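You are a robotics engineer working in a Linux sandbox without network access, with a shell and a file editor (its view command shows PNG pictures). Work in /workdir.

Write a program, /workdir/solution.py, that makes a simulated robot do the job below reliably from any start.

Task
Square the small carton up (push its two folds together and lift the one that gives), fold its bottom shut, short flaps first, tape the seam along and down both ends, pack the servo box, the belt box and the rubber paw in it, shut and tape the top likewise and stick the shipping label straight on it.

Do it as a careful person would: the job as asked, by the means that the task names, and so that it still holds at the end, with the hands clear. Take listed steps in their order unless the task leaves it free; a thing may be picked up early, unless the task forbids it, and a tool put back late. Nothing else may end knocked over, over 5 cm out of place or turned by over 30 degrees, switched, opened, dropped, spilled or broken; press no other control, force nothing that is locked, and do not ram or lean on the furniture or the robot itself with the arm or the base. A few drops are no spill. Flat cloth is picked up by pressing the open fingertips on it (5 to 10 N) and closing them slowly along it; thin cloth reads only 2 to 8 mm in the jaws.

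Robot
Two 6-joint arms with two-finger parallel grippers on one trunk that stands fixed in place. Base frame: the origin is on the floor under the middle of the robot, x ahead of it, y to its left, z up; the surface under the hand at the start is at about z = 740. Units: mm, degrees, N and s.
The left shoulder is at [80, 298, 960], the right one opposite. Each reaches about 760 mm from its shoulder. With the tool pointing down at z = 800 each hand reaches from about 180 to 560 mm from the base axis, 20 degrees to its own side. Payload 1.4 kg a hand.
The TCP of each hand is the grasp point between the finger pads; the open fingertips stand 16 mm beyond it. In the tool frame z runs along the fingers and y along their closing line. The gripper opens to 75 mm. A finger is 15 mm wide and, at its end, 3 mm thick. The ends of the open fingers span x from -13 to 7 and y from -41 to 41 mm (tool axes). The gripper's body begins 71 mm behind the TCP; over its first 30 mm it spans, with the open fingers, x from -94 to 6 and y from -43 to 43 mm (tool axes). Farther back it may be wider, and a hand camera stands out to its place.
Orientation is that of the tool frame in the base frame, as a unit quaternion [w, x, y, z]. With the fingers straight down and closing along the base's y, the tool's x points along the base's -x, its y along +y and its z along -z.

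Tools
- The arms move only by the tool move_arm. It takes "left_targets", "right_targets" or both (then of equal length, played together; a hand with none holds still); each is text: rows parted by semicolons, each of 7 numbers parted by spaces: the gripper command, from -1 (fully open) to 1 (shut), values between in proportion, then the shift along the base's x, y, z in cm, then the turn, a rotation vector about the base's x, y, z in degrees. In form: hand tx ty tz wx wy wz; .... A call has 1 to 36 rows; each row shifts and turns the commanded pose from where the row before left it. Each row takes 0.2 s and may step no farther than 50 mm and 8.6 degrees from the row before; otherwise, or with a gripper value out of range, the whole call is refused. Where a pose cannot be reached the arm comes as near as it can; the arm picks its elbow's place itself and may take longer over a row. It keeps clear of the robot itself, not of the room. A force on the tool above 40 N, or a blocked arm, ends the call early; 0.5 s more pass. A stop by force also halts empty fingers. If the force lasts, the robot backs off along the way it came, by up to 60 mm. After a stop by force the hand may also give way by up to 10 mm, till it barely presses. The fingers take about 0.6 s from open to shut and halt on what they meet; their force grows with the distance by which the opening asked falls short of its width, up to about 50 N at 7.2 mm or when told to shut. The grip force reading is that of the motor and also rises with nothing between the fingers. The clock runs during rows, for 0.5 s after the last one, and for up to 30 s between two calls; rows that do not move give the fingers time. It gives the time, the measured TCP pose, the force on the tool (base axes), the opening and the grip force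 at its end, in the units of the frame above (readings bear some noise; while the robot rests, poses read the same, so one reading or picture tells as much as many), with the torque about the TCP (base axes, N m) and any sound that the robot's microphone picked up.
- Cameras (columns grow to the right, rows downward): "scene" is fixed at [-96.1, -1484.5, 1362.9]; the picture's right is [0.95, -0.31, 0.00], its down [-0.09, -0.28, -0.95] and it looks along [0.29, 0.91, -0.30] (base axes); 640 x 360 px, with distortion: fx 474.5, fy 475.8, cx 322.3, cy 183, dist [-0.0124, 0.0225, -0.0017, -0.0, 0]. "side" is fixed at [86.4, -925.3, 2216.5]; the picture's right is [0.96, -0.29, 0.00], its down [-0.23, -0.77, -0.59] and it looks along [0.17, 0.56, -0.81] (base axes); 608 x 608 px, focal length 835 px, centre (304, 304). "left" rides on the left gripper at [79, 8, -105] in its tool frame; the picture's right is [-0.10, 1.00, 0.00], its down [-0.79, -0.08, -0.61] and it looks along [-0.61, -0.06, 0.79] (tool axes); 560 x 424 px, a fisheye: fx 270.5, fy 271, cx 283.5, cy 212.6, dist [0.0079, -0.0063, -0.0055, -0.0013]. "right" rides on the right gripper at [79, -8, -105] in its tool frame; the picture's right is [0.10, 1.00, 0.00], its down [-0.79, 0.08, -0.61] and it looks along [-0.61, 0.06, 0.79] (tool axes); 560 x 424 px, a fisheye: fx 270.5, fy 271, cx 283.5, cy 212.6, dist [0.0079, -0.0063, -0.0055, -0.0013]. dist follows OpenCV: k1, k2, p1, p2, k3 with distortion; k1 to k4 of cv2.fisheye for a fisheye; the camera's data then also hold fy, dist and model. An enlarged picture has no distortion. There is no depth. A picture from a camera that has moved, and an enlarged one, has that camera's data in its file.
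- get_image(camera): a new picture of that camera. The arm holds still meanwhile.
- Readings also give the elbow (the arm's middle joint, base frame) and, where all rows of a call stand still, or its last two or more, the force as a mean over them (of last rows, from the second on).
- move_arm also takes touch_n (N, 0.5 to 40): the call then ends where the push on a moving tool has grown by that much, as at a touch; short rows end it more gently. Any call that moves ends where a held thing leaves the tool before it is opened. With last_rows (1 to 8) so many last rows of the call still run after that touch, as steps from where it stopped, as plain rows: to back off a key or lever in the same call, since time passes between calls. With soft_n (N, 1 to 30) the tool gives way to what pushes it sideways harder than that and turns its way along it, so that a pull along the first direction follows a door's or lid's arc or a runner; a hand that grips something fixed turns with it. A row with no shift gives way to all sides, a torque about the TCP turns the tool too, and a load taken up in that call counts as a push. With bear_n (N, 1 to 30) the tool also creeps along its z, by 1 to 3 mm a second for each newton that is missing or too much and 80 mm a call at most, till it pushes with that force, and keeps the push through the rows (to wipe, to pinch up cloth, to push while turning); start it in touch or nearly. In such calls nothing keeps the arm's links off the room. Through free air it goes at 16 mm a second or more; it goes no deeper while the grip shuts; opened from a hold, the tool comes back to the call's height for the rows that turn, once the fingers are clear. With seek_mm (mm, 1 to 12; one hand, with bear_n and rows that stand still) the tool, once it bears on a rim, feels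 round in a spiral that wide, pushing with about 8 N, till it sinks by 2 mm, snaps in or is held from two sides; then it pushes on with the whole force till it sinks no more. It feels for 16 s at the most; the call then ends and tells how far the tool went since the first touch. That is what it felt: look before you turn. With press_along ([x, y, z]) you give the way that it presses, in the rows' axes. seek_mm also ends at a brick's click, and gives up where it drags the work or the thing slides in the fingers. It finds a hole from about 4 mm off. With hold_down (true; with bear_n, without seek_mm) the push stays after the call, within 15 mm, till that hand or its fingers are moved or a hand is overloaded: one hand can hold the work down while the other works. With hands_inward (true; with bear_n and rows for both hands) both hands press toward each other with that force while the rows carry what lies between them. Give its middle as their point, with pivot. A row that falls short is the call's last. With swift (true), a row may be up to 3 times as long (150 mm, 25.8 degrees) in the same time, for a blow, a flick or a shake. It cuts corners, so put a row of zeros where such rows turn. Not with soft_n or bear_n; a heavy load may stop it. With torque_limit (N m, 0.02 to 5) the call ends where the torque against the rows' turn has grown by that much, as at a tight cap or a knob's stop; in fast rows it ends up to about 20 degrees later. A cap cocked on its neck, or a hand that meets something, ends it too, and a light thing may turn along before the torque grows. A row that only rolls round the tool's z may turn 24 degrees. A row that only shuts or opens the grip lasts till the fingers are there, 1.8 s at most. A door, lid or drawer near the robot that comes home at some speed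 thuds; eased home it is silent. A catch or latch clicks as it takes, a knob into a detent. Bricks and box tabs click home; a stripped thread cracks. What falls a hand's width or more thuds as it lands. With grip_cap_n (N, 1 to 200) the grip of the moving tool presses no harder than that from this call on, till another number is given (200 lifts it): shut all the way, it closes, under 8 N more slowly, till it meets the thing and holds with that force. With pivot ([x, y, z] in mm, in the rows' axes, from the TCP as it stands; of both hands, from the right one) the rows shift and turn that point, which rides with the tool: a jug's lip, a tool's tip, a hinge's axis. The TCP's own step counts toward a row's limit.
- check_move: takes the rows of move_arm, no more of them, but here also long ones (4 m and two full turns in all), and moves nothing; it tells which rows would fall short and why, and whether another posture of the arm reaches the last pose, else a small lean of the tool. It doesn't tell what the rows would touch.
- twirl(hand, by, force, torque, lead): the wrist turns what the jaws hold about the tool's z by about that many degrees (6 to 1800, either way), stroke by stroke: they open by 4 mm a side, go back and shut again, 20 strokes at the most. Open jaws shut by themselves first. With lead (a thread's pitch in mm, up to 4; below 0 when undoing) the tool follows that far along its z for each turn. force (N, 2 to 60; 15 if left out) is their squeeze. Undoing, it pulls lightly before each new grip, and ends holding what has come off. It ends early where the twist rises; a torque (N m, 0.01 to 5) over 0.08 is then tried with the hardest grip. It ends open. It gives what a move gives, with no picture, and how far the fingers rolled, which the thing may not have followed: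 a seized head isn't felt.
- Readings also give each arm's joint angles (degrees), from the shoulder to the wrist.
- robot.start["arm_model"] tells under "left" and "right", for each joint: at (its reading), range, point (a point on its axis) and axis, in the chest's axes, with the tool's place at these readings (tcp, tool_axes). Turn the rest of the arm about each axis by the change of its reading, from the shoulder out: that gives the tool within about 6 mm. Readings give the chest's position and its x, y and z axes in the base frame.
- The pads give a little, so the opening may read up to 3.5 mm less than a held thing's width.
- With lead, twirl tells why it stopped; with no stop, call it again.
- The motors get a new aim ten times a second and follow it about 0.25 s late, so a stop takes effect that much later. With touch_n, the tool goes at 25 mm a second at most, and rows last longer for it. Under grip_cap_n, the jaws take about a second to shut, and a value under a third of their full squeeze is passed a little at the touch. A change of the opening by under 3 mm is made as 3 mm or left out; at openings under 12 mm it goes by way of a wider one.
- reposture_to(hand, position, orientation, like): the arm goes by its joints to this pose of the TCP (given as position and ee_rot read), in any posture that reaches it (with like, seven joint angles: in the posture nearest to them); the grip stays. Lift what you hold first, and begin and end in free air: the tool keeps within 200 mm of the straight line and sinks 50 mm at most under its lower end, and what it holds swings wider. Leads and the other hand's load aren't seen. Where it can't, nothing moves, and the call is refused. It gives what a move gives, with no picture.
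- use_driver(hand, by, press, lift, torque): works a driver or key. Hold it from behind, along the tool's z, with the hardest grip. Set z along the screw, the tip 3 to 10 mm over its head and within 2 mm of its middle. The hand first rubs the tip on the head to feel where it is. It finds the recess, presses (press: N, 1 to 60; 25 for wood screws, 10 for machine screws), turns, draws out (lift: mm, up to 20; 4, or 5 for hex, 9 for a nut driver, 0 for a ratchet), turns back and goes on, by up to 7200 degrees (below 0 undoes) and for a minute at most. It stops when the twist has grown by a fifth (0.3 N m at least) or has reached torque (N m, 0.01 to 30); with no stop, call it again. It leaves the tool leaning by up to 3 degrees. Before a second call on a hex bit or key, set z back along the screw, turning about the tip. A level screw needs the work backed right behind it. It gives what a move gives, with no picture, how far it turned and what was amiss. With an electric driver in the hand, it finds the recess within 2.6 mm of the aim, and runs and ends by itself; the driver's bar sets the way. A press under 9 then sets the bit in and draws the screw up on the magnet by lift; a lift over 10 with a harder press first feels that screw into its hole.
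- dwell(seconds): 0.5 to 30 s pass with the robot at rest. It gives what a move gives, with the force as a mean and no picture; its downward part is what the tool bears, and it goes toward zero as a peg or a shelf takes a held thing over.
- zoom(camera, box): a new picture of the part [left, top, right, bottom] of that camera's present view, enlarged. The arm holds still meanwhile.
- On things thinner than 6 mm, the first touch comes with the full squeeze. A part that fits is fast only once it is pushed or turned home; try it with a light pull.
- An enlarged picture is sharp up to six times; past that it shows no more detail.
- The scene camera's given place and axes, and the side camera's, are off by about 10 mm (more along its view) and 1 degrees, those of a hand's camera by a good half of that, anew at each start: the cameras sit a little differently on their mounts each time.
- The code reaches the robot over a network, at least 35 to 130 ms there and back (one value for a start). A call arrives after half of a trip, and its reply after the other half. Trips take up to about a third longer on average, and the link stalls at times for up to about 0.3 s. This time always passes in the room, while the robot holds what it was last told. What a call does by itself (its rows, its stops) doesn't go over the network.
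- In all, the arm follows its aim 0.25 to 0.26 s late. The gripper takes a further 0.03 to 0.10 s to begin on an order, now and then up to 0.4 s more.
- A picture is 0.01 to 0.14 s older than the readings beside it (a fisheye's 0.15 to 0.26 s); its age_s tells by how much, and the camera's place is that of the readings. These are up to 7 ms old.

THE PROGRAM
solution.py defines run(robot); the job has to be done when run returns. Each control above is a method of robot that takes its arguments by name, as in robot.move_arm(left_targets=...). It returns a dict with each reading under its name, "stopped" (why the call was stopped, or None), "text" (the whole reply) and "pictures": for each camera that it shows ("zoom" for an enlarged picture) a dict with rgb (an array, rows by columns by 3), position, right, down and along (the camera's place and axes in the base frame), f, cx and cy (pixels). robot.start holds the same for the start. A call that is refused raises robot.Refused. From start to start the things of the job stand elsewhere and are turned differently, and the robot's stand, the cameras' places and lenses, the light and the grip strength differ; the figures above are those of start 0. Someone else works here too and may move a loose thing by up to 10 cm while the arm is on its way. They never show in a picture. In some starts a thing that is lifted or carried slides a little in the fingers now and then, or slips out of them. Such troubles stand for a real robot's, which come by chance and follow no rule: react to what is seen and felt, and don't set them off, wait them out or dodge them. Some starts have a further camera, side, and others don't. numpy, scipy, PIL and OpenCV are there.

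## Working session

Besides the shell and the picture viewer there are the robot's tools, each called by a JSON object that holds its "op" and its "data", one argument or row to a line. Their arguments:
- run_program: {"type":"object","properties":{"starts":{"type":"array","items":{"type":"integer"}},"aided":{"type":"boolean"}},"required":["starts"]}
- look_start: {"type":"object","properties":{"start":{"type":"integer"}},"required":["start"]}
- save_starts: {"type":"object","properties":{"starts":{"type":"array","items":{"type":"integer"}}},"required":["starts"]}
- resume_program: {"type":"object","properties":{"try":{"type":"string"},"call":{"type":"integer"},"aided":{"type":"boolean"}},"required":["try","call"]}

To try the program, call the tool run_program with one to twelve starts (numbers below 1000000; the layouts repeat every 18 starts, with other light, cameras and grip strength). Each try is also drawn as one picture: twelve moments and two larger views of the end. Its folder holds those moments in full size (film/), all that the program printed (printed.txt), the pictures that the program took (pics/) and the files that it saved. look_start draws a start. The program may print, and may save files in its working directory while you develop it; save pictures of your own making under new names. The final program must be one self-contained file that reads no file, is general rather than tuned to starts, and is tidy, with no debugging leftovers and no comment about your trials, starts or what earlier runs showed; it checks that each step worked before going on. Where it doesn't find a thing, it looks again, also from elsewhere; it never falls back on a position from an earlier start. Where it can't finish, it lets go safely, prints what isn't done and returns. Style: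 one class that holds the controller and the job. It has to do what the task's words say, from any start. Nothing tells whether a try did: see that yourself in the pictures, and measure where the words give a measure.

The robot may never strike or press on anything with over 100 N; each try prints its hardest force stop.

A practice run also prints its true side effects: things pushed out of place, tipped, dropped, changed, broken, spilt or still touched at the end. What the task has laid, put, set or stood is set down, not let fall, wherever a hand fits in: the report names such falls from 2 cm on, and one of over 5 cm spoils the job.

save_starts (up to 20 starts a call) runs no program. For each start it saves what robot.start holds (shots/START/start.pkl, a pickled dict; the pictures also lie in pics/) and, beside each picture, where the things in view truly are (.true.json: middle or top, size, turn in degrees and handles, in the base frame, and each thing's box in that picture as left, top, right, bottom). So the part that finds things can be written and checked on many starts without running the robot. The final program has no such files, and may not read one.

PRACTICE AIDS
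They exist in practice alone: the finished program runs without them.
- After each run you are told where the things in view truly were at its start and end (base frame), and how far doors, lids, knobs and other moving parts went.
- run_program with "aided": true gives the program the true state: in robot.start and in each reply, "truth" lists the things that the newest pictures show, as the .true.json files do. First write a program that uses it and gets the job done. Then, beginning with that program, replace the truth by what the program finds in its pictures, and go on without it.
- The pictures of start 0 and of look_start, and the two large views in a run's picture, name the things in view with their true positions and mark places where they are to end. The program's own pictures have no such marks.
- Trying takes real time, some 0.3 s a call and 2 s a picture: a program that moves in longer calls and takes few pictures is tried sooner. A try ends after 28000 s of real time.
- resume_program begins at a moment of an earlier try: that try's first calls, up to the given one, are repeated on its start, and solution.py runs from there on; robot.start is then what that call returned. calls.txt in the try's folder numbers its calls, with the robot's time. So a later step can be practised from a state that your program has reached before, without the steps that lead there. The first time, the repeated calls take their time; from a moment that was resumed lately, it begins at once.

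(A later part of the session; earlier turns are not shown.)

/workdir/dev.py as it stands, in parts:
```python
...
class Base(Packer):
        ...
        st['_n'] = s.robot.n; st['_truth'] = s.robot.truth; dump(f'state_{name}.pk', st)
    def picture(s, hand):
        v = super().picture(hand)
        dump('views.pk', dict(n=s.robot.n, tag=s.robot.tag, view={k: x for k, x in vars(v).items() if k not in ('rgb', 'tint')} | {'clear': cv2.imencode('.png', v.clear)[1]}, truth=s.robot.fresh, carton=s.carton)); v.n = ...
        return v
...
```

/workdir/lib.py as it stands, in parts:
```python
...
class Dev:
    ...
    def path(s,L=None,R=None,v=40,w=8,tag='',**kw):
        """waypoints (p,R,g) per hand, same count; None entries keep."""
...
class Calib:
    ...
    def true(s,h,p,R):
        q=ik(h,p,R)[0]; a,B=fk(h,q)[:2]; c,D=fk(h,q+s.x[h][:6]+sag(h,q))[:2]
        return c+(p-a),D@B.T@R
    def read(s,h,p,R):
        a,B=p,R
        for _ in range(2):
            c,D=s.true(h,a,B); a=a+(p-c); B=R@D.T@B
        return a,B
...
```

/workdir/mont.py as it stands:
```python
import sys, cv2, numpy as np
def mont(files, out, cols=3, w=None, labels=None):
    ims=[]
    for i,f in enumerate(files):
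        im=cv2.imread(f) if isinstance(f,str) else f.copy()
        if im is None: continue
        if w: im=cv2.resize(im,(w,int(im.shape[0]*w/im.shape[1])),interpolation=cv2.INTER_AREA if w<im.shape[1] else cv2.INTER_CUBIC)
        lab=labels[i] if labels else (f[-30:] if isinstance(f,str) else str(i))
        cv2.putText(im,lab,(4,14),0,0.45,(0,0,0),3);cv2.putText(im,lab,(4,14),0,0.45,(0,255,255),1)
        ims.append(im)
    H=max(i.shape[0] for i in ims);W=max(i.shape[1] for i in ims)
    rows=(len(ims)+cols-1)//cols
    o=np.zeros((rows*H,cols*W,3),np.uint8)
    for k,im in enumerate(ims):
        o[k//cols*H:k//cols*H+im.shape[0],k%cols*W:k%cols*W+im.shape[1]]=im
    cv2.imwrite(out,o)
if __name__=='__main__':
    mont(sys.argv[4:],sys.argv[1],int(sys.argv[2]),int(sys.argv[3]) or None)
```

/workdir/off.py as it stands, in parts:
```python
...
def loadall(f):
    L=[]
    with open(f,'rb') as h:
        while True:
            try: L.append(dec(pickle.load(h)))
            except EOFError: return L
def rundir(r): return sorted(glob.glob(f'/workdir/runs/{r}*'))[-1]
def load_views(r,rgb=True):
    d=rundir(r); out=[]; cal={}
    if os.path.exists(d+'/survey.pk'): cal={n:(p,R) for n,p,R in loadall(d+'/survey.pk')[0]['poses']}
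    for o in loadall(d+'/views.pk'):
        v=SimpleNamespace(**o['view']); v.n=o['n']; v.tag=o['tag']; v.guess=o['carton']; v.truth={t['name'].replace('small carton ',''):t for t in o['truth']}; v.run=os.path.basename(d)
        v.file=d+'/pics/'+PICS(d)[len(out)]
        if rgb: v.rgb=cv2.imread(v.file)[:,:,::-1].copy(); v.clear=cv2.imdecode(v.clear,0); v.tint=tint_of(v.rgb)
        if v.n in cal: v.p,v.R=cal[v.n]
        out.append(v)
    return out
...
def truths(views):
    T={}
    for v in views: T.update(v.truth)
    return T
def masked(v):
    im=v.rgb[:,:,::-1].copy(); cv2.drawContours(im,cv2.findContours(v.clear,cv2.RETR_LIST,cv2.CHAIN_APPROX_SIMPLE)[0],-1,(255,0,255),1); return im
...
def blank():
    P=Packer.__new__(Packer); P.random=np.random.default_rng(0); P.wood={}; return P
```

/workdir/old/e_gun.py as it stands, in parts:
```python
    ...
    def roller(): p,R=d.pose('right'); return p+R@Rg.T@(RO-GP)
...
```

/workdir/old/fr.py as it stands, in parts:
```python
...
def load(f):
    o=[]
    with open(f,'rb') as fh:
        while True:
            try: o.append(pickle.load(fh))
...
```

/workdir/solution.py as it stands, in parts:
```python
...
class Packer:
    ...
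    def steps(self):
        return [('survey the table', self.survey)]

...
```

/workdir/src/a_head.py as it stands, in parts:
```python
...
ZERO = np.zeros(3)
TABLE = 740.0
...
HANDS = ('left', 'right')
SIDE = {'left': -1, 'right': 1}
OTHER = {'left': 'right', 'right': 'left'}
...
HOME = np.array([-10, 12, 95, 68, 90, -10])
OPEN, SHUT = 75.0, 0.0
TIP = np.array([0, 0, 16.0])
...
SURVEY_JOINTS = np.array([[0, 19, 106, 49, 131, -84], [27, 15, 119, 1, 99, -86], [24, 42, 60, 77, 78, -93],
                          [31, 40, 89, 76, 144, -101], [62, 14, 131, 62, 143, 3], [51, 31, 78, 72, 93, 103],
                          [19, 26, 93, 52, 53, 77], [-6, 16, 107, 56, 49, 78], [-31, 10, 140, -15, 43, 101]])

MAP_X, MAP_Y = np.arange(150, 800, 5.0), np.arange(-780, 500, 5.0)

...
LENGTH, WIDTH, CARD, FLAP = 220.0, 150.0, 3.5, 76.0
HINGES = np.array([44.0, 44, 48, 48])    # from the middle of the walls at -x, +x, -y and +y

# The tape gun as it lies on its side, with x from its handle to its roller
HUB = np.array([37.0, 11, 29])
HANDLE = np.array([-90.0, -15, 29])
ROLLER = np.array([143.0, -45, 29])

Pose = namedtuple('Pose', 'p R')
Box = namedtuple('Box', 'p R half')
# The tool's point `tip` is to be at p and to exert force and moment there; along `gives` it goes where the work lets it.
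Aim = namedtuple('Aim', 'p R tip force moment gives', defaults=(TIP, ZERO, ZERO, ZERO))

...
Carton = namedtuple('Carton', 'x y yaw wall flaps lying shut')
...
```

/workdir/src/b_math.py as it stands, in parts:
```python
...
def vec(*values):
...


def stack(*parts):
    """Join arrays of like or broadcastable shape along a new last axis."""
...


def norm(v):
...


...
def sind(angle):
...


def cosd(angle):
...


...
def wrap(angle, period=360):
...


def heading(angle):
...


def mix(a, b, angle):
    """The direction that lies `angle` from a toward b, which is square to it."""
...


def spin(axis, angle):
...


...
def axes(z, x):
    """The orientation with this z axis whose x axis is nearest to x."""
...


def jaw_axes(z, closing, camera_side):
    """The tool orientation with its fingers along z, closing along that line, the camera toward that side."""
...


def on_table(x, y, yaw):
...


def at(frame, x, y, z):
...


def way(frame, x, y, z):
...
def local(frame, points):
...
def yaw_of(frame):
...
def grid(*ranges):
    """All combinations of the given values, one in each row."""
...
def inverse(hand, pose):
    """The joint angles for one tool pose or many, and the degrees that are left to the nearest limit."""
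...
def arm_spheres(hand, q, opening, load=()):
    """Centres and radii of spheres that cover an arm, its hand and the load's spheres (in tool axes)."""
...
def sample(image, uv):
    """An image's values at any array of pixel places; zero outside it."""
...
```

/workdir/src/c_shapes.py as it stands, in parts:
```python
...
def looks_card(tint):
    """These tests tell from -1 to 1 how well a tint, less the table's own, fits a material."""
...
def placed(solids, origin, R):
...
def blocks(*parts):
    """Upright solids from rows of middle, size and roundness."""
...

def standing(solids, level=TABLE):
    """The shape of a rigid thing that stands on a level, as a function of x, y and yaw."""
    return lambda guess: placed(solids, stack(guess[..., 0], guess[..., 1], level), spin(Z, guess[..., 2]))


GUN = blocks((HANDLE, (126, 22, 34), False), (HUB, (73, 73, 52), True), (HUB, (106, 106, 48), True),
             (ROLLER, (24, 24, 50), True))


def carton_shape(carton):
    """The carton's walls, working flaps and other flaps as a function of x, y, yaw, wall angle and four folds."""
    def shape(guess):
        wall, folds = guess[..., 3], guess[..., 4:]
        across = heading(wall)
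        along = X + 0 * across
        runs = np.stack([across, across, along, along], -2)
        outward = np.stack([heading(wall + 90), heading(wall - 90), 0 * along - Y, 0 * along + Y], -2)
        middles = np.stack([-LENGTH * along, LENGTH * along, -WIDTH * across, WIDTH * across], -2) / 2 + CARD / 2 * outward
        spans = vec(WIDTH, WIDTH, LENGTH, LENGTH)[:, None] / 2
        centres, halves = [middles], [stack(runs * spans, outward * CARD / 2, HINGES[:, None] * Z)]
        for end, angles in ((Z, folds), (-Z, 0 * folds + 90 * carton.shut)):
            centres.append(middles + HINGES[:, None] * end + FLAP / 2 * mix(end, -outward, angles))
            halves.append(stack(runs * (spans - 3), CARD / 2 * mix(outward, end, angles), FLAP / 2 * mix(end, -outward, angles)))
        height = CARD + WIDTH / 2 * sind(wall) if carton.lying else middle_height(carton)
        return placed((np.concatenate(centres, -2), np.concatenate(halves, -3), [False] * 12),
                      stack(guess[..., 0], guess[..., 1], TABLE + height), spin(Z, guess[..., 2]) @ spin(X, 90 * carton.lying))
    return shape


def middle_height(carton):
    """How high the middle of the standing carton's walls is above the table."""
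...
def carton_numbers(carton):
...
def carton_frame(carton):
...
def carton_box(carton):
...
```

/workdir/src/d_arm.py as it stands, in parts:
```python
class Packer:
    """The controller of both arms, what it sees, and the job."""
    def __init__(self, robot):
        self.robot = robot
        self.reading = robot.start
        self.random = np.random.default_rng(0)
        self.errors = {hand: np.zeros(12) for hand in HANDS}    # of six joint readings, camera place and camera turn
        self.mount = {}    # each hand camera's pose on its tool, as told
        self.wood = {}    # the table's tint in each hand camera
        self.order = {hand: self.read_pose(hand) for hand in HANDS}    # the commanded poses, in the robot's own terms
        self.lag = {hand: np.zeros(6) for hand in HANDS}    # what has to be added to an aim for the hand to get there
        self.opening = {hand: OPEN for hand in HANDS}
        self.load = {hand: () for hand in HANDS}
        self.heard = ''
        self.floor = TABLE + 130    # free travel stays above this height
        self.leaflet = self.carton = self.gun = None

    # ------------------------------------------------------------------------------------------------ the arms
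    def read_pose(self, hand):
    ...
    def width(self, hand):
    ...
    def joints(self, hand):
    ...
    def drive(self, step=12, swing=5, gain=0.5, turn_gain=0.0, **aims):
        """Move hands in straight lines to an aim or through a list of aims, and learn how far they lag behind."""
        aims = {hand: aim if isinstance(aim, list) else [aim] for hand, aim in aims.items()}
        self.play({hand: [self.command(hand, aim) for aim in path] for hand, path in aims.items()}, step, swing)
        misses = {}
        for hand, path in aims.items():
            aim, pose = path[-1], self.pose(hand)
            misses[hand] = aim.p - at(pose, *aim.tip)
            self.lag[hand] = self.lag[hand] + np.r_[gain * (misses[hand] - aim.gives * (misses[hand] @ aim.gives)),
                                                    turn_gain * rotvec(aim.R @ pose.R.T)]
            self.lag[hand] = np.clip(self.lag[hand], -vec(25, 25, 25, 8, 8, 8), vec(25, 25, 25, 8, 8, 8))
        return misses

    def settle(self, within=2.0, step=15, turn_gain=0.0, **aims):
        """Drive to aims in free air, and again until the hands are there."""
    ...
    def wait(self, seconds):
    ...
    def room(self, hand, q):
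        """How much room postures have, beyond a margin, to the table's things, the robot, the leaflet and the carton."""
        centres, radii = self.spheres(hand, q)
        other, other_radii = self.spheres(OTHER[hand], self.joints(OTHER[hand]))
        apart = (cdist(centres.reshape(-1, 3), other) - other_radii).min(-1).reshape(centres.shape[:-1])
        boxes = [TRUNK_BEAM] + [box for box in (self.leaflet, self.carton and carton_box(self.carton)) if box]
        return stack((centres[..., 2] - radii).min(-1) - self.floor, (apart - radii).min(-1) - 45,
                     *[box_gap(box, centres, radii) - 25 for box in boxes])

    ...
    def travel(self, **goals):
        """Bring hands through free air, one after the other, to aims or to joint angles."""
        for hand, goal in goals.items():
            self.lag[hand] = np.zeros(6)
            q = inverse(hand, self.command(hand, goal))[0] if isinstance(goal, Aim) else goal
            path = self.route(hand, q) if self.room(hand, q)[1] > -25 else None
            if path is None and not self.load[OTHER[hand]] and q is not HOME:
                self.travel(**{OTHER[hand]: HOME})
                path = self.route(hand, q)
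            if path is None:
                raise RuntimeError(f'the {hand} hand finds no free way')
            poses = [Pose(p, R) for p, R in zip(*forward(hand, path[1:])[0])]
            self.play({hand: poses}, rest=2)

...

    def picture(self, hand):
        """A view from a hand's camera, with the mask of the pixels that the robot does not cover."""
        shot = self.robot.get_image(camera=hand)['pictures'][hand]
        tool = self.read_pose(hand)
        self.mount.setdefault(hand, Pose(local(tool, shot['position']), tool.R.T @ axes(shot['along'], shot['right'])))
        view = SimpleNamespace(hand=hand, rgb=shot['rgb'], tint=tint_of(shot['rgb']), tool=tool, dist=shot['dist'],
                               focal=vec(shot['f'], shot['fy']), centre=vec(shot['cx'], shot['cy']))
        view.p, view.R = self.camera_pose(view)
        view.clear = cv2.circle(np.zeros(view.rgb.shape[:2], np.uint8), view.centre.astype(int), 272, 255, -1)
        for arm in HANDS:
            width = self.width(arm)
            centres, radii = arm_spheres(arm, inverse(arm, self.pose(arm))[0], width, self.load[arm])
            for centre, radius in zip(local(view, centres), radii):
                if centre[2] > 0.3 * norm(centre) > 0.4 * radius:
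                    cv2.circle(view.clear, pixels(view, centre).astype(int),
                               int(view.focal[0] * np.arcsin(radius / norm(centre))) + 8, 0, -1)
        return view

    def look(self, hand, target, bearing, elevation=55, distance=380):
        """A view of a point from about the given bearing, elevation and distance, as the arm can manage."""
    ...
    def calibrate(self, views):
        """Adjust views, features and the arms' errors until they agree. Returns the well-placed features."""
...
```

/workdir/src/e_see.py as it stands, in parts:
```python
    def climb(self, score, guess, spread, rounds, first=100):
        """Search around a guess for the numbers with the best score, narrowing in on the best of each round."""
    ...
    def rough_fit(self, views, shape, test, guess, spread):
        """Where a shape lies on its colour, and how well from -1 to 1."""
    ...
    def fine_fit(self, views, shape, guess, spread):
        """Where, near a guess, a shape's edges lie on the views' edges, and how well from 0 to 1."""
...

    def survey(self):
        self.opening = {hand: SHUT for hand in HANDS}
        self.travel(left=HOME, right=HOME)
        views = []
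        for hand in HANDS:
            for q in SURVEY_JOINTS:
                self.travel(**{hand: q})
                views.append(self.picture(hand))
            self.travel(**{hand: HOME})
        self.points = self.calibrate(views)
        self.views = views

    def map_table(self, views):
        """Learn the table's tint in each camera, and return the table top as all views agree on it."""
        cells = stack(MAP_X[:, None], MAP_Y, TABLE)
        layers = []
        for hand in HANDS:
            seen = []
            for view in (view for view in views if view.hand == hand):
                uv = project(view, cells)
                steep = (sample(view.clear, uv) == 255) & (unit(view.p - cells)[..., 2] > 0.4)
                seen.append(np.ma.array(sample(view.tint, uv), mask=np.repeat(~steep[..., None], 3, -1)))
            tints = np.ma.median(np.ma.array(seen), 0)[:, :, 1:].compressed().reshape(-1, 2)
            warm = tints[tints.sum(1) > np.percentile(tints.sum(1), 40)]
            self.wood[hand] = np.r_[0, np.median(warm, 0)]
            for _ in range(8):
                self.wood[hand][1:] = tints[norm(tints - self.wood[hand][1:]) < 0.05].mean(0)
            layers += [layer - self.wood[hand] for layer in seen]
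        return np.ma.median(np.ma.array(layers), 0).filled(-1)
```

View /workdir/start0/pics/000_side.png

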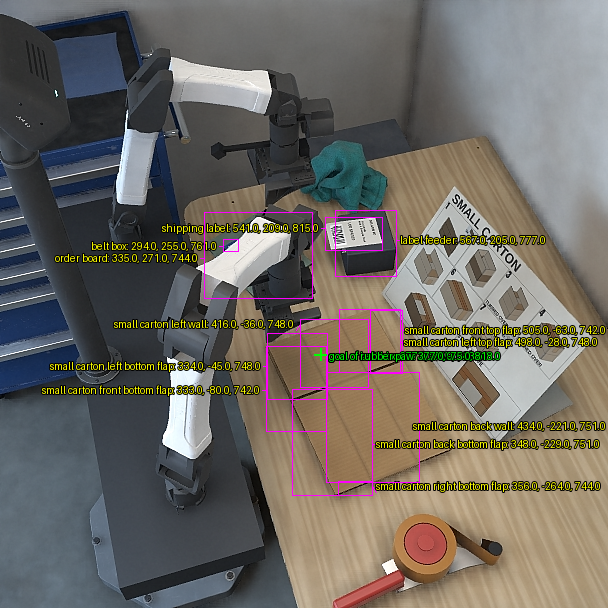

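```bash
cd /workdir; head -12 geo.py; python3 top.py; python3 - <<'E'
import json
d=json.load(open('/workdir/start0/pics/000_side.true.json')) if __import__('os').path.exists('/workdir/start0/pics/000_side.true.json') else json.load(open('/workdir/shots/0/pics/000_side.true.json'))
for t in d['things']:
    if 'wall' not in t['name'] and 'flap' not in t['name']: print(t)
print({k:v for k,v in d.items() if k!='things'})
E
```

```text
"""offline geometry: spheres for arm/hand, boxes for things, ortho drawings"""
exec(open('/workdir/lib.py').read())
from scipy.spatial.distance import cdist
def hand_spheres(h,w):
    S=[]
    for z in np.linspace(14,-68,13):
        t=16-z; lo=np.interp(t,[0,16,87],[-4,-13,-94]); th=np.interp(t,[0,25,70,87],[3,7,20,20])
        for x in np.linspace(lo+th/2,7-th/2,max(2,int((7-lo)/9))):
            for sg in (1,-1): S.append((x,sg*(w/2+th/2),z,th/2))
    for x in np.linspace(-80,-8,6):
        for y in np.linspace(-30,30,4): S.append((x,y,-86,15))
    for z in (-110,-130): S.append((-44,0,z,32))
0 True 419,-71/-84 335,271/111 567,205/-98 - - []
1 True 496,-90/-97 373,183/77 582,227/-91 - - []
2 True 511,-93/-179 - - - - []
3 True 519,-22/-100 445,210/171 628,256/-90 - - []
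4 True 509,44/-93 396,305/91 611,303/-91 - - []
5 True - 378,265/-90 - - - []
6 True 481,-59/-98 383,272/66 603,176/-95 - - []
7 True 489,-31/-83 431,261/-94 - - - []
8 True - 438,334/75 668,325/-92 - - []
9 True 492,29/-93 443,334/-9 660,328/-93 - - []
10 True 418,-88/-109 329,161/-176 - - - []
11 True - 372,187/95 - - - []
12 True - 459,270/-95 671,189/-92 - - []
13 True 450,-66/-80 381,245/75 582,226/-64 - - []
14 True 509,-70/-68 420,221/-86 593,205/-92 - - []
15 True 447,-85/-97 416,243/-89 - - - []
16 True 433,27/-89 343,358/4 533,310/-87 - - []
17 True 496,32/-106 413,367/84 - - - []
{'name': 'small carton', 'centre': [419.0, -71.0, 742.0], 'size': [220.0, 96.0, 4.0], 'yaw': -84.0, 'tilt': 0, 'foot_top_z': [740.0, 743.0]}
{'name': 'servo box', 'centre': [389.0, 236.0, 764.0], 'size': [62.0, 44.0, 32.0], 'yaw': 114.0, 'tilt': 0, 'foot_top_z': [748.0, 780.0]}
{'name': 'small carton inside', 'top': [377.0, -75.0, 818.0], 'size': [208.0, 138.0], 'yaw': -84.0}
{'name': 'belt box', 'centre': [294.0, 255.0, 761.0], 'size': [90.0, 40.0, 26.0], 'yaw': 109.0, 'tilt': 0, 'foot_top_z': [748.0, 774.0], 'box': [223, 239, 238, 251]}
{'name': 'rubber paw', 'centre': [350.0, 333.0, 764.0], 'size': [44.0, 44.0, 33.0], 'yaw': -69.0, 'tilt': 0, 'foot_top_z': [748.0, 781.0]}
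{'name': 'shipping label', 'centre': [541.0, 209.0, 815.0], 'size': [76.0, 114.0, 0.0], 'yaw': -98.0, 'tilt': 0, 'foot_top_z': [814.0, 816.0], 'box': [325, 217, 382, 250]}
{'name': 'order board', 'centre': [335.0, 271.0, 744.0], 'size': [200.0, 160.0, 8.0], 'yaw': 111.0, 'tilt': 0, 'foot_top_z': [740.0, 748.0], 'box': [204, 212, 312, 298]}
{'name': 'label feeder', 'centre': [567.0, 205.0, 777.0], 'size': [120.0, 118.0, 75.0], 'yaw': -98.0, 'tilt': 0, 'foot_top_z': [740.0, 815.0], 'box': [335, 210, 396, 276]}
{'time_s': 0.0}
```

View /workdir/v/a.png

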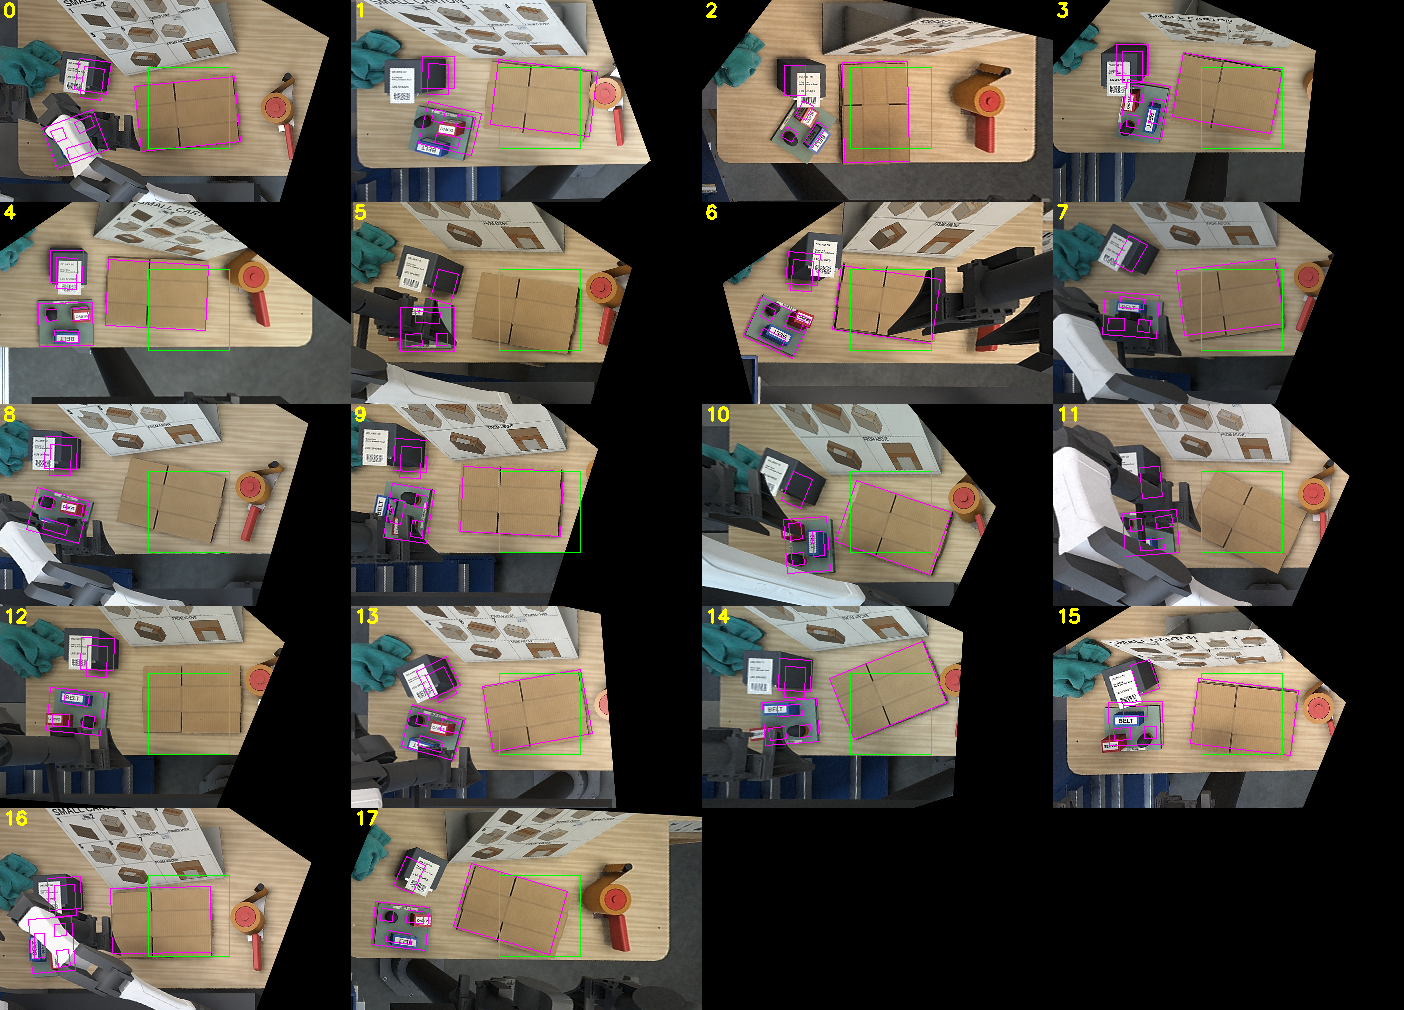

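```bash
cd /workdir; python3 - <<'E'
exec(open('/workdir/off.py').read())
V=load_views('057'); P=blank(); t=P.map_table(V); T=truths(V)
print({k:(v.get('centre'),v.get('yaw')) for k,v in T.items() if 'flap' not in k and 'wall' not in k})
ims=[masked(V[i]) for i in (0,1,2,7)]
m=np.clip(128+np.dstack([-t[...,2]*400,t[...,0]*60,t[...,1]*400]),0,255).astype(np.uint8)[::-1,::-1]
ims.append(cv2.resize(m,(840,424),interpolation=cv2.INTER_NEAREST))
a=np.hstack(ims[:3]); b=np.hstack([ims[3],ims[4],np.zeros((424,280,3),np.uint8)])
cv2.imwrite('v/a.png',np.vstack([a,b]))
E
ls runs/021*/ | head -20; grep -n "138" runs/021*/solution.py | head
```

```text
{'small carton': ([511.0, -93.0, 742.0], -179.0), 'servo box': ([440.0, 171.0, 764.0], 150.0), 'inside': (None, -179.0), 'belt box': ([352.0, 130.0, 761.0], 145.0), 'rubber paw': ([352.0, 226.0, 764.0], -33.0), 'shipping label': ([552.0, 205.0, 815.0], -90.0), 'red tape gun': ([468.0, -454.0, 769.0], 0.0), 'teal t-shirt': ([639.0, 430.0, 772.0], None), 'label feeder': ([578.0, 205.0, 777.0], -90.0), 'order board': ([376.0, 167.0, 744.0], 147.0), 'carton leaflet': ([748.0, -115.0, 873.0], -90.0)}
a0.pkl
a0.png
a1.pkl
a1.png
b125.pkl
b125.png
b140.pkl
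b140.png
b155.pkl
b155.png
c125.pkl
c125.png
c140.pkl
c140.png
c155.pkl
c155.png
calls.txt
d.pkl
d.png
film
```

View /workdir/v/a.png

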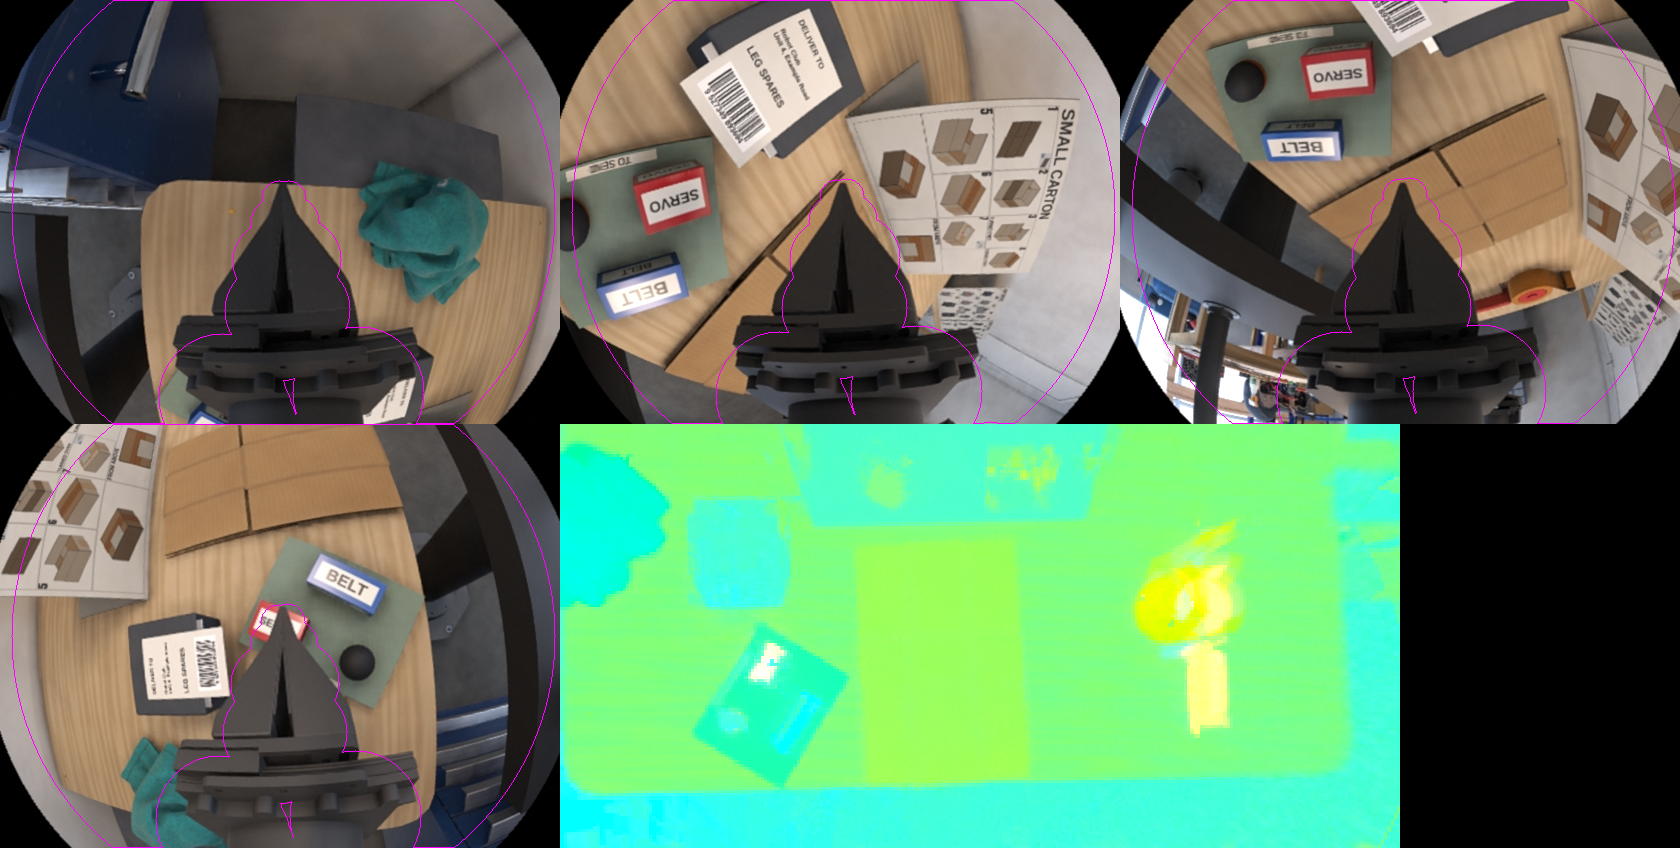

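```bash
cd /workdir; python3 - <<'E'
import re
def sub(f,a,b,n=1):
    s=open(f).read(); assert s.count(a)>=1,(f,a); open(f,'w').write(s.replace(a,b) if n==0 else s.replace(a,b,n))
sub('src/a_head.py',"""ROLLER = np.array([143.0, -45, 29])
""","""ROLLER = np.array([143.0, -45, 29])
GUN_CENTRE, GUN_WEIGHT = np.array([15.0, -5, 26]), 5.0

# The carton's heading while it is folded and taped, and while it is packed
WORK_YAW, PACK_YAW = -39.0, -132.0
""")
sub('src/d_arm.py',"""        self.load = {hand: () for hand in HANDS}
""","""        self.load = {hand: () for hand in HANDS}    # spheres that cover what a hand holds
        self.busy = {hand: False for hand in HANDS}    # whether a hand presses on something or holds it
""")
sub('src/d_arm.py',"""        self.leaflet = self.carton = self.gun = None
""","""        self.edge_room = self.free_room = None    # maps of the distance to the table's edge and to the things on it
        self.leaflet = self.carton = self.gun = None
        self.bench = self.park = self.gun_home = None    # where the carton is worked on, and the gun's two places
        self.put_back = None    # how to get rid of what is held, should the job break off
""")
sub('src/d_arm.py',"""            misses[hand] = aim.p - at(pose, *aim.tip)
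""","""            self.busy[hand] = aim.force.any() or len(self.load[hand]) > 0
            misses[hand] = aim.p - at(pose, *aim.tip)
""")
sub('src/d_arm.py',"self.spheres(OTHER[hand], self.joints(OTHER[hand]))","self.spheres(OTHER[hand], inverse(OTHER[hand], self.read_pose(OTHER[hand]))[0])")
sub('src/d_arm.py',"if path is None and not self.load[OTHER[hand]] and q is not HOME:","if path is None and not self.busy[OTHER[hand]] and q is not HOME:")
sub('src/d_arm.py',"""    def picture(self, hand):""","""    def picture(self, hand, show_load=False):""")
sub('src/d_arm.py',"""            width = self.width(arm)
            centres, radii = arm_spheres(arm, inverse(arm, self.pose(arm))[0], width, self.load[arm])
""","""            centres, radii = arm_spheres(arm, inverse(arm, self.pose(arm))[0], self.width(arm),
                                         () if show_load else self.load[arm])
""")
sub('dev.py',"""    def picture(s, hand):
        v = super().picture(hand)""","""    def picture(s, hand, **k):
        v = super().picture(hand, **k)""")
# shapes
sub('src/c_shapes.py',"""def standing(solids, level=TABLE):
    \"\"\"The shape of a rigid thing that stands on a level, as a function of x, y and yaw.\"\"\"
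    return lambda guess: placed(solids, stack(guess[..., 0], guess[..., 1], level), spin(Z, guess[..., 2]))


GUN = blocks((HANDLE, (126, 22, 34), False), (HUB, (73, 73, 52), True), (HUB, (106, 106, 48), True),
             (ROLLER, (24, 24, 50), True))
""","""def standing(solids):
    \"\"\"The shape of a rigid thing as a function of its x, y, yaw and height above the table.\"\"\"
    return lambda guess: placed(solids, stack(guess[..., 0], guess[..., 1], TABLE + guess[..., 3]), spin(Z, guess[..., 2]))


GUN_RED = ((HANDLE, (126, 22, 34), False), (HUB, (73, 73, 52), True))
GUN = blocks(*GUN_RED, (HUB, (106, 106, 48), True), (ROLLER, (24, 24, 50), True))
GUN_SPHERES = np.array([[-135, -15, 29, 24], [-100, -15, 29, 24], [-20, -15, 29, 30], [37, 11, 29, 60],
                        [95, -25, 29, 36], [140, -42, 29, 30]], float)


def gun_grip(x, z, lean, camera_side):
    \"\"\"The gun's pose in tool axes when its handle is gripped at x and z from above, leaning toward the roller.\"\"\"
    R = axes(mix(-Z, X, lean), camera_side).T
    return Pose(-R @ vec(x, HANDLE[1], z), R)


CARRY_GRIP, TAPE_GRIP = gun_grip(-58, 22, 30, -X), gun_grip(-42, 22, 15, X)
""")
open('src/c_shapes.py','a').write('''

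def crease(carton, flap):
    """The middle of the crease of a flap, with the x axis pointing into the carton and z out of its open end."""
    solids = carton_shape(carton)(carton_numbers(carton))
    _, outward, end = solids.halves[flap].T
    return Pose(solids.centres[flap] + end, axes(end, -outward))


def square_frame(carton):
    """The frame on the table that best fits a standing carton whose corners are not quite square."""
    return on_table(carton.x, carton.y, carton.yaw + (carton.wall - 90) / 2)


def top_of(carton):
    """How high the shut end of the standing carton is above the table."""
    return middle_height(carton) + HINGES[-1] + CARD


def on_map(field, points):
    return sample(field, stack(points[..., 1] - MAP_Y[0], points[..., 0] - MAP_X[0]) / MAP_STEP)


def spread_over(places, points):
    """Points of a thing on the table, for each of many rows of its x, y and yaw."""
    return stack(places[..., :1], places[..., 1:2], TABLE) + points @ np.swapaxes(spin(Z, places[..., 2]), -1, -2)
''')
sub('src/a_head.py',"MAP_X, MAP_Y = np.arange(150, 800, 5.0), np.arange(-780, 500, 5.0)","MAP_STEP = 5.0\nMAP_X, MAP_Y = np.arange(150, 800, MAP_STEP), np.arange(-780, 500, MAP_STEP)")
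s=open('src/e_see.py').read(); i=s.index('    def survey(self):'); j=s.index('    def map_table')
s=s[:i]+s[j:].replace('def map_table','def table_tints')
s+='''
    def map_table(self, tints):
        """From the table's tints, map how far each place is from its edge and from what stands on it."""
        cells = stack(MAP_X[:, None], MAP_Y, TABLE)
        gun = (cdist(cells.reshape(-1, 3), at(on_table(*self.gun), *GUN_SPHERES[:, :2].T, 0))
               < GUN_SPHERES[:, 3] + 45).any(1).reshape(cells.shape[:2])
        bare = (norm(tints[..., 1:]) < 0.09) | (looks_card(tints) > 0) & (tints[..., 1] > -0.5)
        bare = cv2.morphologyEx(bare.astype(np.uint8), cv2.MORPH_OPEN, np.ones((5, 5)))
        largest = max(cv2.findContours(bare, cv2.RETR_EXTERNAL, cv2.CHAIN_APPROX_SIMPLE)[0], key=cv2.contourArea)
        top = cv2.fillConvexPoly(0 * bare, cv2.convexHull(largest), 1)
        self.edge_room = distances(top) - distances(1 - top)
        things = np.maximum.accumulate(self.edge_room > 20) & (cv2.drawContours(0 * bare, [largest], 0, 1, -1) * bare == 0)
        things = cv2.morphologyEx((things & ~gun).astype(np.uint8), cv2.MORPH_OPEN, np.ones((3, 3)))
        self.free_room = distances(1 - things) - distances(things)

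    def find_leaflet(self, points):
        """The leaflet that leans behind the work, as a box: the plane on which most of the raised features lie."""
        points = points[(points[:, 2] > TABLE + 35) & (points[:, 2] < TABLE + 280) & (np.abs(points[:, 0] - 750) < 250)]
        turns = grid(np.arange(-40, 41), np.arange(25, 48))
        normals = mix(-heading(turns[:, 0]), Z, turns[:, 1])
        depths = np.sort(normals @ points.T, axis=1)
        counts = np.array([np.searchsorted(row, row + 6) - np.arange(len(row)) for row in depths])
        best, first = np.unravel_index(counts.argmax(), counts.shape)
        R = axes(normals[best], Y)
        on_it = (points @ R)[np.abs(points @ normals[best] - depths[best, first] - 3) < 4]
        low, high = np.percentile(on_it[:, 0], (3, 97))
        return Box(R @ vec((low + high) / 2, np.median(on_it[:, 1]), np.median(on_it[:, 2]) - 50), R,
                   vec((high - low) / 2 + 70, 230, 50))

    def fit_carton(self, views, lost=False):
        """Fit the carton to views, near what is expected of it or, if it is lost, anywhere around. Tells the score."""
        shape, guess = carton_shape(self.carton), carton_numbers(self.carton)
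        flat = self.carton.wall < 5
        if lost:
            guess = self.rough_fit(views, shape, looks_card, guess, [70, 70, 15] + [0] * 5)[0]
        found, score = self.fine_fit(views, shape, guess, [12, 12, 5] + [0 if flat else 5] * 5)
        if score > 0.12:
            self.carton = Carton(*found[:4], found[4:], *self.carton[5:])
        return score

    def see_carton(self):
        """Look at the carton with the free hands, from farther sides if the first views leave doubt."""
        middle, views = carton_box(self.carton).p, []
        for lost, swing in ((False, 0), (True, 35), (True, -25)):
            for hand in HANDS:
                if not self.busy[hand]:
                    self.opening[hand] = SHUT
                    views.append(self.look(hand, middle, -SIDE[hand] * (132 - swing)))
            if self.fit_carton(views, lost) > 0.12:
                return
        raise RuntimeError('the carton is not to be seen')

    def fit_gun(self, views, spread):
        """Fit the gun to views, and tell whether it is there."""
        rough, red = self.rough_fit(views, standing(blocks(*GUN_RED)), looks_red, np.r_[self.gun, 0], spread + [0])
        found, score = self.fine_fit(views, standing(GUN), rough, [8, 8, 4, 0])
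        if red > 0 and score > 0.15:
            self.gun = found[:3]
        return red > 0 and score > 0.15

    def see_gun(self):
        views = []
        for bearing in (180, 100, -110):
            views.append(self.look('right', at(on_table(*self.gun), 0, 0, 30), bearing, 72, 330))
            if self.fit_gun(views, [60, 60, 25]):
                return
        raise RuntimeError('the tape gun is not to be seen')

    def gun_in_hand(self, held):
        """Where the gun really sits in the jaws, from the hand's own camera."""
        view, tool = self.picture('right', show_load=True), self.pose('right')

        def slipped(guess):
            R = spin(Y, guess[..., 2])
            return Pose(stack(guess[..., 0], 0, guess[..., 1]) + R @ held.p, R @ held.R)

        def shape(guess):
            pose = slipped(guess)
            return placed(GUN, tool.p + pose.p @ tool.R.T, tool.R @ pose.R)
        found, score = self.fine_fit([view], shape, np.zeros(3), [4, 3, 4])
        return slipped(found) if score > 0.15 else held
'''
open('src/e_see.py','w').write(s)
open('src/c_shapes.py','a').write('''

def distances(mask):
    """For each cell of a map, how far it is to the nearest cell outside the mask."""
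    return MAP_STEP * np.maximum(cv2.distanceTransform(mask, cv2.DIST_L2, 5) - 0.5, 0)
''')
E
cat > src/f_job.py <<'E'

    # ------------------------------------------------------------------------------------- the survey and the plan

    def survey(self):
        """Calibrate the arms, map the table, find the carton and the gun, and choose where to work."""
        self.opening = {hand: SHUT for hand in HANDS}
        self.travel(left=HOME, right=HOME)
        views = []
        for hand in HANDS:
            for q in SURVEY_JOINTS:
                self.travel(**{hand: q})
                views.append(self.picture(hand))
            self.travel(**{hand: HOME})
        self.take_stock(views, self.calibrate(views))
        self.see_gun()
        self.see_carton()

    def take_stock(self, views, points):
        tints = self.table_tints(views)
        self.leaflet = self.find_leaflet(points)
        self.gun = self.rough_fit(views, standing(blocks(*GUN_RED)), looks_red, vec(450, -450, 0, 0), [90, 130, 30, 0])[0][:3]
        self.map_table(tints)
        card = looks_card(tints).astype(np.float32) * (self.free_room > 0) * (self.edge_room > 0)
        sheet = grid(np.linspace(-175, 175, 15), np.linspace(-114, 114, 11), 0)
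        x, y, yaw = self.climb(lambda places: on_map(card, spread_over(places, sheet)).mean(-1),
                               vec(450, -120, -90), [70, 110, 60], 15, first=3000)
        fits = [self.fine_fit(views, carton_shape(FLAT), np.r_[x, y, yaw + half_turn, FLAT.wall, FLAT.flaps],
                              [8, 8, 3] + [0] * 5) for half_turn in (0, 180)]
        x, y, yaw = max(fits, key=lambda fit: fit[1])[0][:3]
        self.carton = FLAT._replace(x=x, y=y, yaw=wrap(yaw + 80) - 80)
        self.floor = TABLE + 90
        places = grid(np.arange(385, 475, 5), np.arange(-130, -20, 5))
        shortfall = np.maximum(175 - on_map(self.free_room, places), 0) + np.maximum(135 - on_map(self.edge_room, places), 0)
        self.bench = places[np.argmin(4 * shortfall + norm(places - (415, -70)))]

    def sheet_room(self, places):
        """How much room the flat carton has at rows of x, y and yaw, before it meets a thing or tips off the table."""
        return np.minimum(on_map(self.free_room, spread_over(places, SHEET_RIM)).min(-1), on_map(self.edge_room, places) - 105)

    def sheet_way(self):
        """Rows of x, y and yaw along which the flat carton can slide to where it is squared up."""
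        places = grid(self.bench[0] + np.arange(-20, 70, 5), self.bench[1] + np.arange(-110, 20, 5), np.arange(-90, -69, 2))
        ledge, fold, hand = np.moveaxis(spread_over(places, vec([-65, -122, 0], [-185, -60, 0], [-75, 0, 0])), -2, 0)
        cost = norm(hand[:, :2] - self.bench - (0, 30)) + 3 * np.abs(places[:, 2] + 78) \
            + 6 * np.maximum(22 - self.sheet_room(places), 0) + 6 * np.maximum(20 - on_map(self.edge_room, ledge), 0) \
            + 2 * np.maximum(95 - on_map(self.free_room, fold), 0)
        start, goal = vec(*self.carton[:3]), places[cost.argmin()]
        shares = grid(np.linspace(0, 1, 5), np.arange(-80, 81, 10), np.arange(-80, 81, 10))
        vias = start + shares[:, :1] * (goal - start) + stack(shares[:, 1], shares[:, 2], 0)
        gone = np.linspace(0, 1, 13)[1:, None]
        ways = np.concatenate([start + gone * (vias - start)[:, None], vias[:, None] + gone * (goal - vias)[:, None]], 1)
        length = norm((vias - start) * (1, 1, 3)) + norm((goal - vias) * (1, 1, 3))
        return ways[np.argmin(length + 3 * np.maximum(18 - self.sheet_room(ways), 0).sum(-1) + norm(shares[:, 1:]) / 10)]

    def parking_place(self):
        """Where the gun can lie clear of the work, turned so that the hand can take it with the grip for taping."""
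        places = grid(np.arange(320, 480, 10), np.arange(-600, -400, 10), np.arange(10, 70, 5))
        spheres = spread_over(places, GUN_SPHERES[:, :3] * (1, 1, 0))
        swept = spread_over(self.sheet_way()[::-4], SHEET_RIM).reshape(-1, 3)
        from_sheet = (cdist(spheres.reshape(-1, 3), swept).min(-1).reshape(len(places), -1) - GUN_SPHERES[:, 3]).min(-1)
        from_things = (on_map(self.free_room, spheres) - GUN_SPHERES[:, 3]).min(-1)
        margins = [(from_sheet - 50) / 30, (from_things - 15) / 20, (on_map(self.edge_room, spheres[:, 3]) - 45) / 20]
        for held, height in ((TAPE_GRIP, 0), (TAPE_GRIP, 110), (CARRY_GRIP, 0), (CARRY_GRIP, 110)):
            grip = spread_over(places, local(held, ZERO)[None] + height * Z)[:, 0]
            margins.append((inverse('right', Pose(grip, spin(Z, places[:, 2]) @ held.R.T))[1] - 4) / 6)
        return places[np.argmax(np.min(margins, 0) + 0.02 * np.minimum(margins, 3).sum(0))]

    # ----------------------------------------------------------------------------------------------- going on safely

    def withdraw(self, *hands, back=35, up=45):
        """Draw hands back along their fingers, and then up."""
        poses = {hand: self.pose(hand) for hand in hands}
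        self.lag.update({hand: np.zeros(6) for hand in hands})
        self.drive(15, gain=0, **{hand: [Aim(at(pose, 0, 0, 16 - back) + height * Z, pose.R) for height in (8, up)]
                                  for hand, pose in poses.items()})

    def let_go(self):
        """After trouble: lay down what is held, and free the hands."""
        put_back, self.put_back = self.put_back, None
        for action in [put_back] * bool(put_back) + [lambda hand=hand: self.release(hand) for hand in HANDS]:
            try:
                action()
            except (RuntimeError, self.robot.Refused) as trouble:
                print(f'while letting go: {trouble}')

    def release(self, hand):
        self.load[hand], self.busy[hand] = (), False
        self.order[hand] = self.read_pose(hand)
        self.grip(hand, min(self.width(hand) + 16, OPEN), grip_cap_n=200)
        if self.room(hand, self.joints(hand))[[0, -1]].min() < 0:
            self.withdraw(hand, up=70)

    def insist(self, done, act, look=None, tries=3):
        """Act and look again until the work is done."""
        for _ in range(tries):
            if done():
                return
            try:
                act()
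            except (RuntimeError, self.robot.Refused) as trouble:
                print(f'{trouble}; looking again')
                self.let_go()
            (look or self.see_carton)()
        if not done():
            raise RuntimeError(f'{tries} tries did not do it')

    # ------------------------------------------------------------------------------------------------ the tape gun

    def gun_aim(self, held, pose, point=GUN_CENTRE, force=ZERO, borne=1.0, gives=ZERO):
        """The aim that holds the gun turned as the pose, with its `point` at the pose's place, and bears its weight."""
        weight = borne * GUN_WEIGHT * Z
        return Aim(pose.p, pose.R @ held.R.T, at(held, *point), force + weight,
                   np.cross(pose.R @ (GUN_CENTRE - point), weight) / 1000, gives)

    def gun_at(self, held, place, height, borne=1.0):
        frame, grip = on_table(*place), local(held, ZERO)
        return self.gun_aim(held, Pose(at(frame, *grip) + height * Z, frame.R), grip, borne=borne)

    def take_gun(self, held):
        """Grip the gun's handle, after a last look from close by."""
        for _ in range(4):
            expected = self.gun
            self.opening['right'] = 62
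            self.travel(right=self.gun_at(held, self.gun, 110, 0))
            if not self.fit_gun([self.picture('right')], [15, 15, 6]) or norm(self.gun - expected) > 15:
                self.see_gun()
                continue
            self.settle(turn_gain=0.7, right=self.gun_at(held, self.gun, 42, 0))
            self.settle(step=10, right=self.gun_at(held, self.gun, 0, 0))
            if 17 < self.grip('right', SHUT) < 27:
                self.load['right'] = np.c_[at(held, *GUN_SPHERES[:, :3].T), GUN_SPHERES[:, 3]]
                return
            self.grip('right', OPEN)
            self.withdraw('right', up=80)
            self.see_gun()
        raise RuntimeError('the tape gun cannot be gripped')

    def lay_gun(self, held, place):
        """Lower the gun, which is held over its place, and let go of it."""
        self.settle(3, turn_gain=0.7, right=self.gun_at(held, place, 18))
        self.drive(5, gain=0, right=[self.gun_at(held, place, 4), self.gun_at(held, place, 0, 0)])
        self.load['right'], self.gun, self.put_back = (), place, None
        self.grip('right', OPEN)
        self.drive(20, gain=0, right=self.gun_at(held, place, 110, 0))

    def shift_gun(self, place):
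        """Carry the gun, just clear of the table, to a place. Returns the place where it lay."""
        self.take_gun(CARRY_GRIP)
        start = self.gun
        self.drive(8, gain=0, right=[self.gun_at(CARRY_GRIP, start + share * (place - start), height)
                                     for share, height in ((0, 4), (0, 18), (0.33, 18), (0.67, 18), (1, 18))])
        self.lay_gun(CARRY_GRIP, place)
        return start

    def gun_is_at(self, place, within):
        return norm(self.gun[:2] - place[:2]) < within and abs(wrap(self.gun[2] - place[2])) < within / 3

    def park_gun(self):
        def park():
            start = self.shift_gun(self.park)
            self.gun_home = start if self.gun_home is None else self.gun_home
        self.park = self.parking_place() if self.park is None else self.park
        self.insist(lambda: self.gun_is_at(self.park, 18), park, self.see_gun)

    def return_gun(self):
        if self.gun_home is not None:
            self.insist(lambda: self.gun_is_at(self.gun_home, 24), lambda: self.shift_gun(self.gun_home), self.see_gun)

    # -------------------------------------------------------------------------------------------- the flat carton

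    def drag_sheet(self):
        """Slide the flat carton, or turn it by up to 60 degrees, under the fingertips of both hands."""
        start, way_there = vec(*self.carton[:3]), self.sheet_way()
        places = np.vstack([start, way_there[np.abs(way_there[:, 2] - start[2]) < 60]])
        half_way = (start[2] + places[-1, 2]) / 2

        def aims(hand, rows, height, press):
            frames = [on_table(x, y, yaw - half_way) for x, y, yaw in rows]
            return [Aim(at(frame, 0, -SIDE[hand] * 100, height), frame.R @ axes(mix(-Z, X, 27), -X),
                        force=-press * Z, gives=Z * bool(press)) for frame in frames]
        self.opening = {hand: OPEN for hand in HANDS}
        self.travel(**{hand: aims(hand, [start], 100, 0)[0] for hand in HANDS})
        self.settle(3, turn_gain=0.7, **{hand: aims(hand, [start], 28, 0) for hand in HANDS})
        self.drive(6, **{hand: aims(hand, [start], 9, 6) for hand in HANDS})
        for leg in np.array_split(places[1:], 5) + [places[-1:]]:
            self.drive(8, 3, turn_gain=0.3, **{hand: aims(hand, leg, 9, 6) for hand in HANDS})
        self.withdraw(*HANDS, back=0, up=90)
        self.carton = self.carton._replace(x=places[-1, 0], y=places[-1, 1], yaw=places[-1, 2])

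    def lay_out(self):
        self.insist(lambda: norm((self.sheet_way()[-1] - self.carton[:3]) * (1, 1, 3)) < 24, self.drag_sheet, tries=5)

    def open_sheet(self, ledge_height):
        """Hold the lower sheet by the strip that the upper one leaves free, push the other fold in and lift it over."""
        carton = self.carton
        front = on_table(*at(carton_frame(carton), -WIDTH / 2 * cosd(carton.wall), 0, 0)[:2], carton.yaw)
        holding, lifting = front.R @ axes(mix(-Z, Y, 28), -X), front.R @ axes(mix(-Z, -X, 30), -Y)
        low_finger = TIP - 39 * np.sign(lifting[2, 1]) * Y

        def lift(x, z, force=ZERO):
            return Aim(at(front, x, -35, z), lifting, low_finger, front.R @ force)

        def swing(first, last, push):
            radii = {angle: np.interp(angle, (10, 60), (150, 138)) for angle in np.linspace(first, last, 2 + abs(last - first) // 5)}
            self.drive(gain=0, right=[lift(108 + radius * cosd(angle), radius * sind(angle) - 3 * cosd(angle),
                                           vec(-push * max(0, 1 - angle / 60), 0, cosd(angle)))
                                      for angle, radius in radii.items()])

        def expect(wall):
            x, y, _ = at(front, WIDTH / 2 * cosd(wall), 0, 0)
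            self.carton = carton._replace(x=x, y=y, wall=wall)
        self.opening = {'left': SHUT, 'right': OPEN}
        self.travel(left=Aim(at(front, 10, -150, 100), holding), right=lift(280, 100))
        self.settle(1.5, left=Aim(at(front, 10, -140, ledge_height + 3), holding), right=lift(276, 6))
        for y in np.linspace(-136, -113, 7):
            self.drive(gain=0.8, left=Aim(at(front, 10, y, ledge_height), holding, gives=front.R[:, 1]))
        self.drive(4, gain=0, left=Aim(at(front, 10, -113, 3), holding, force=way(front, 0, 1, -8)))
        self.drive(4, gain=0, right=[lift(274, 1), lift(258, 1, -4 * X)])
        swing(2, 35, 4)
        expect(35)
        if self.fit_carton([self.picture('left')]) > 0.12 and self.carton.wall > 24:
            swing(35, 155, 2)
            self.wait(3)
            swing(155, 65, 0)
            expect(88)
        else:
            swing(35, 2, 0)
            expect(FLAT.wall)
        self.drive(15, gain=0, left=[Aim(at(front, 10, y, z), holding) for y, z in ((-116, 16), (-150, 50), (-165, 110))],
                   right=[lift(250, z) for z in ((125, 150, 180) if self.carton.wall > 45 else (20, 60, 110))])

    def square_up(self):
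        heights = iter((7, 9.5, 4.5, 7, 11, 6))
        self.insist(lambda: self.carton.wall > 84, lambda: self.open_sheet(next(heights)), tries=6)

    # ----------------------------------------------------------------------------------------- handling the carton

    def nudge(self):
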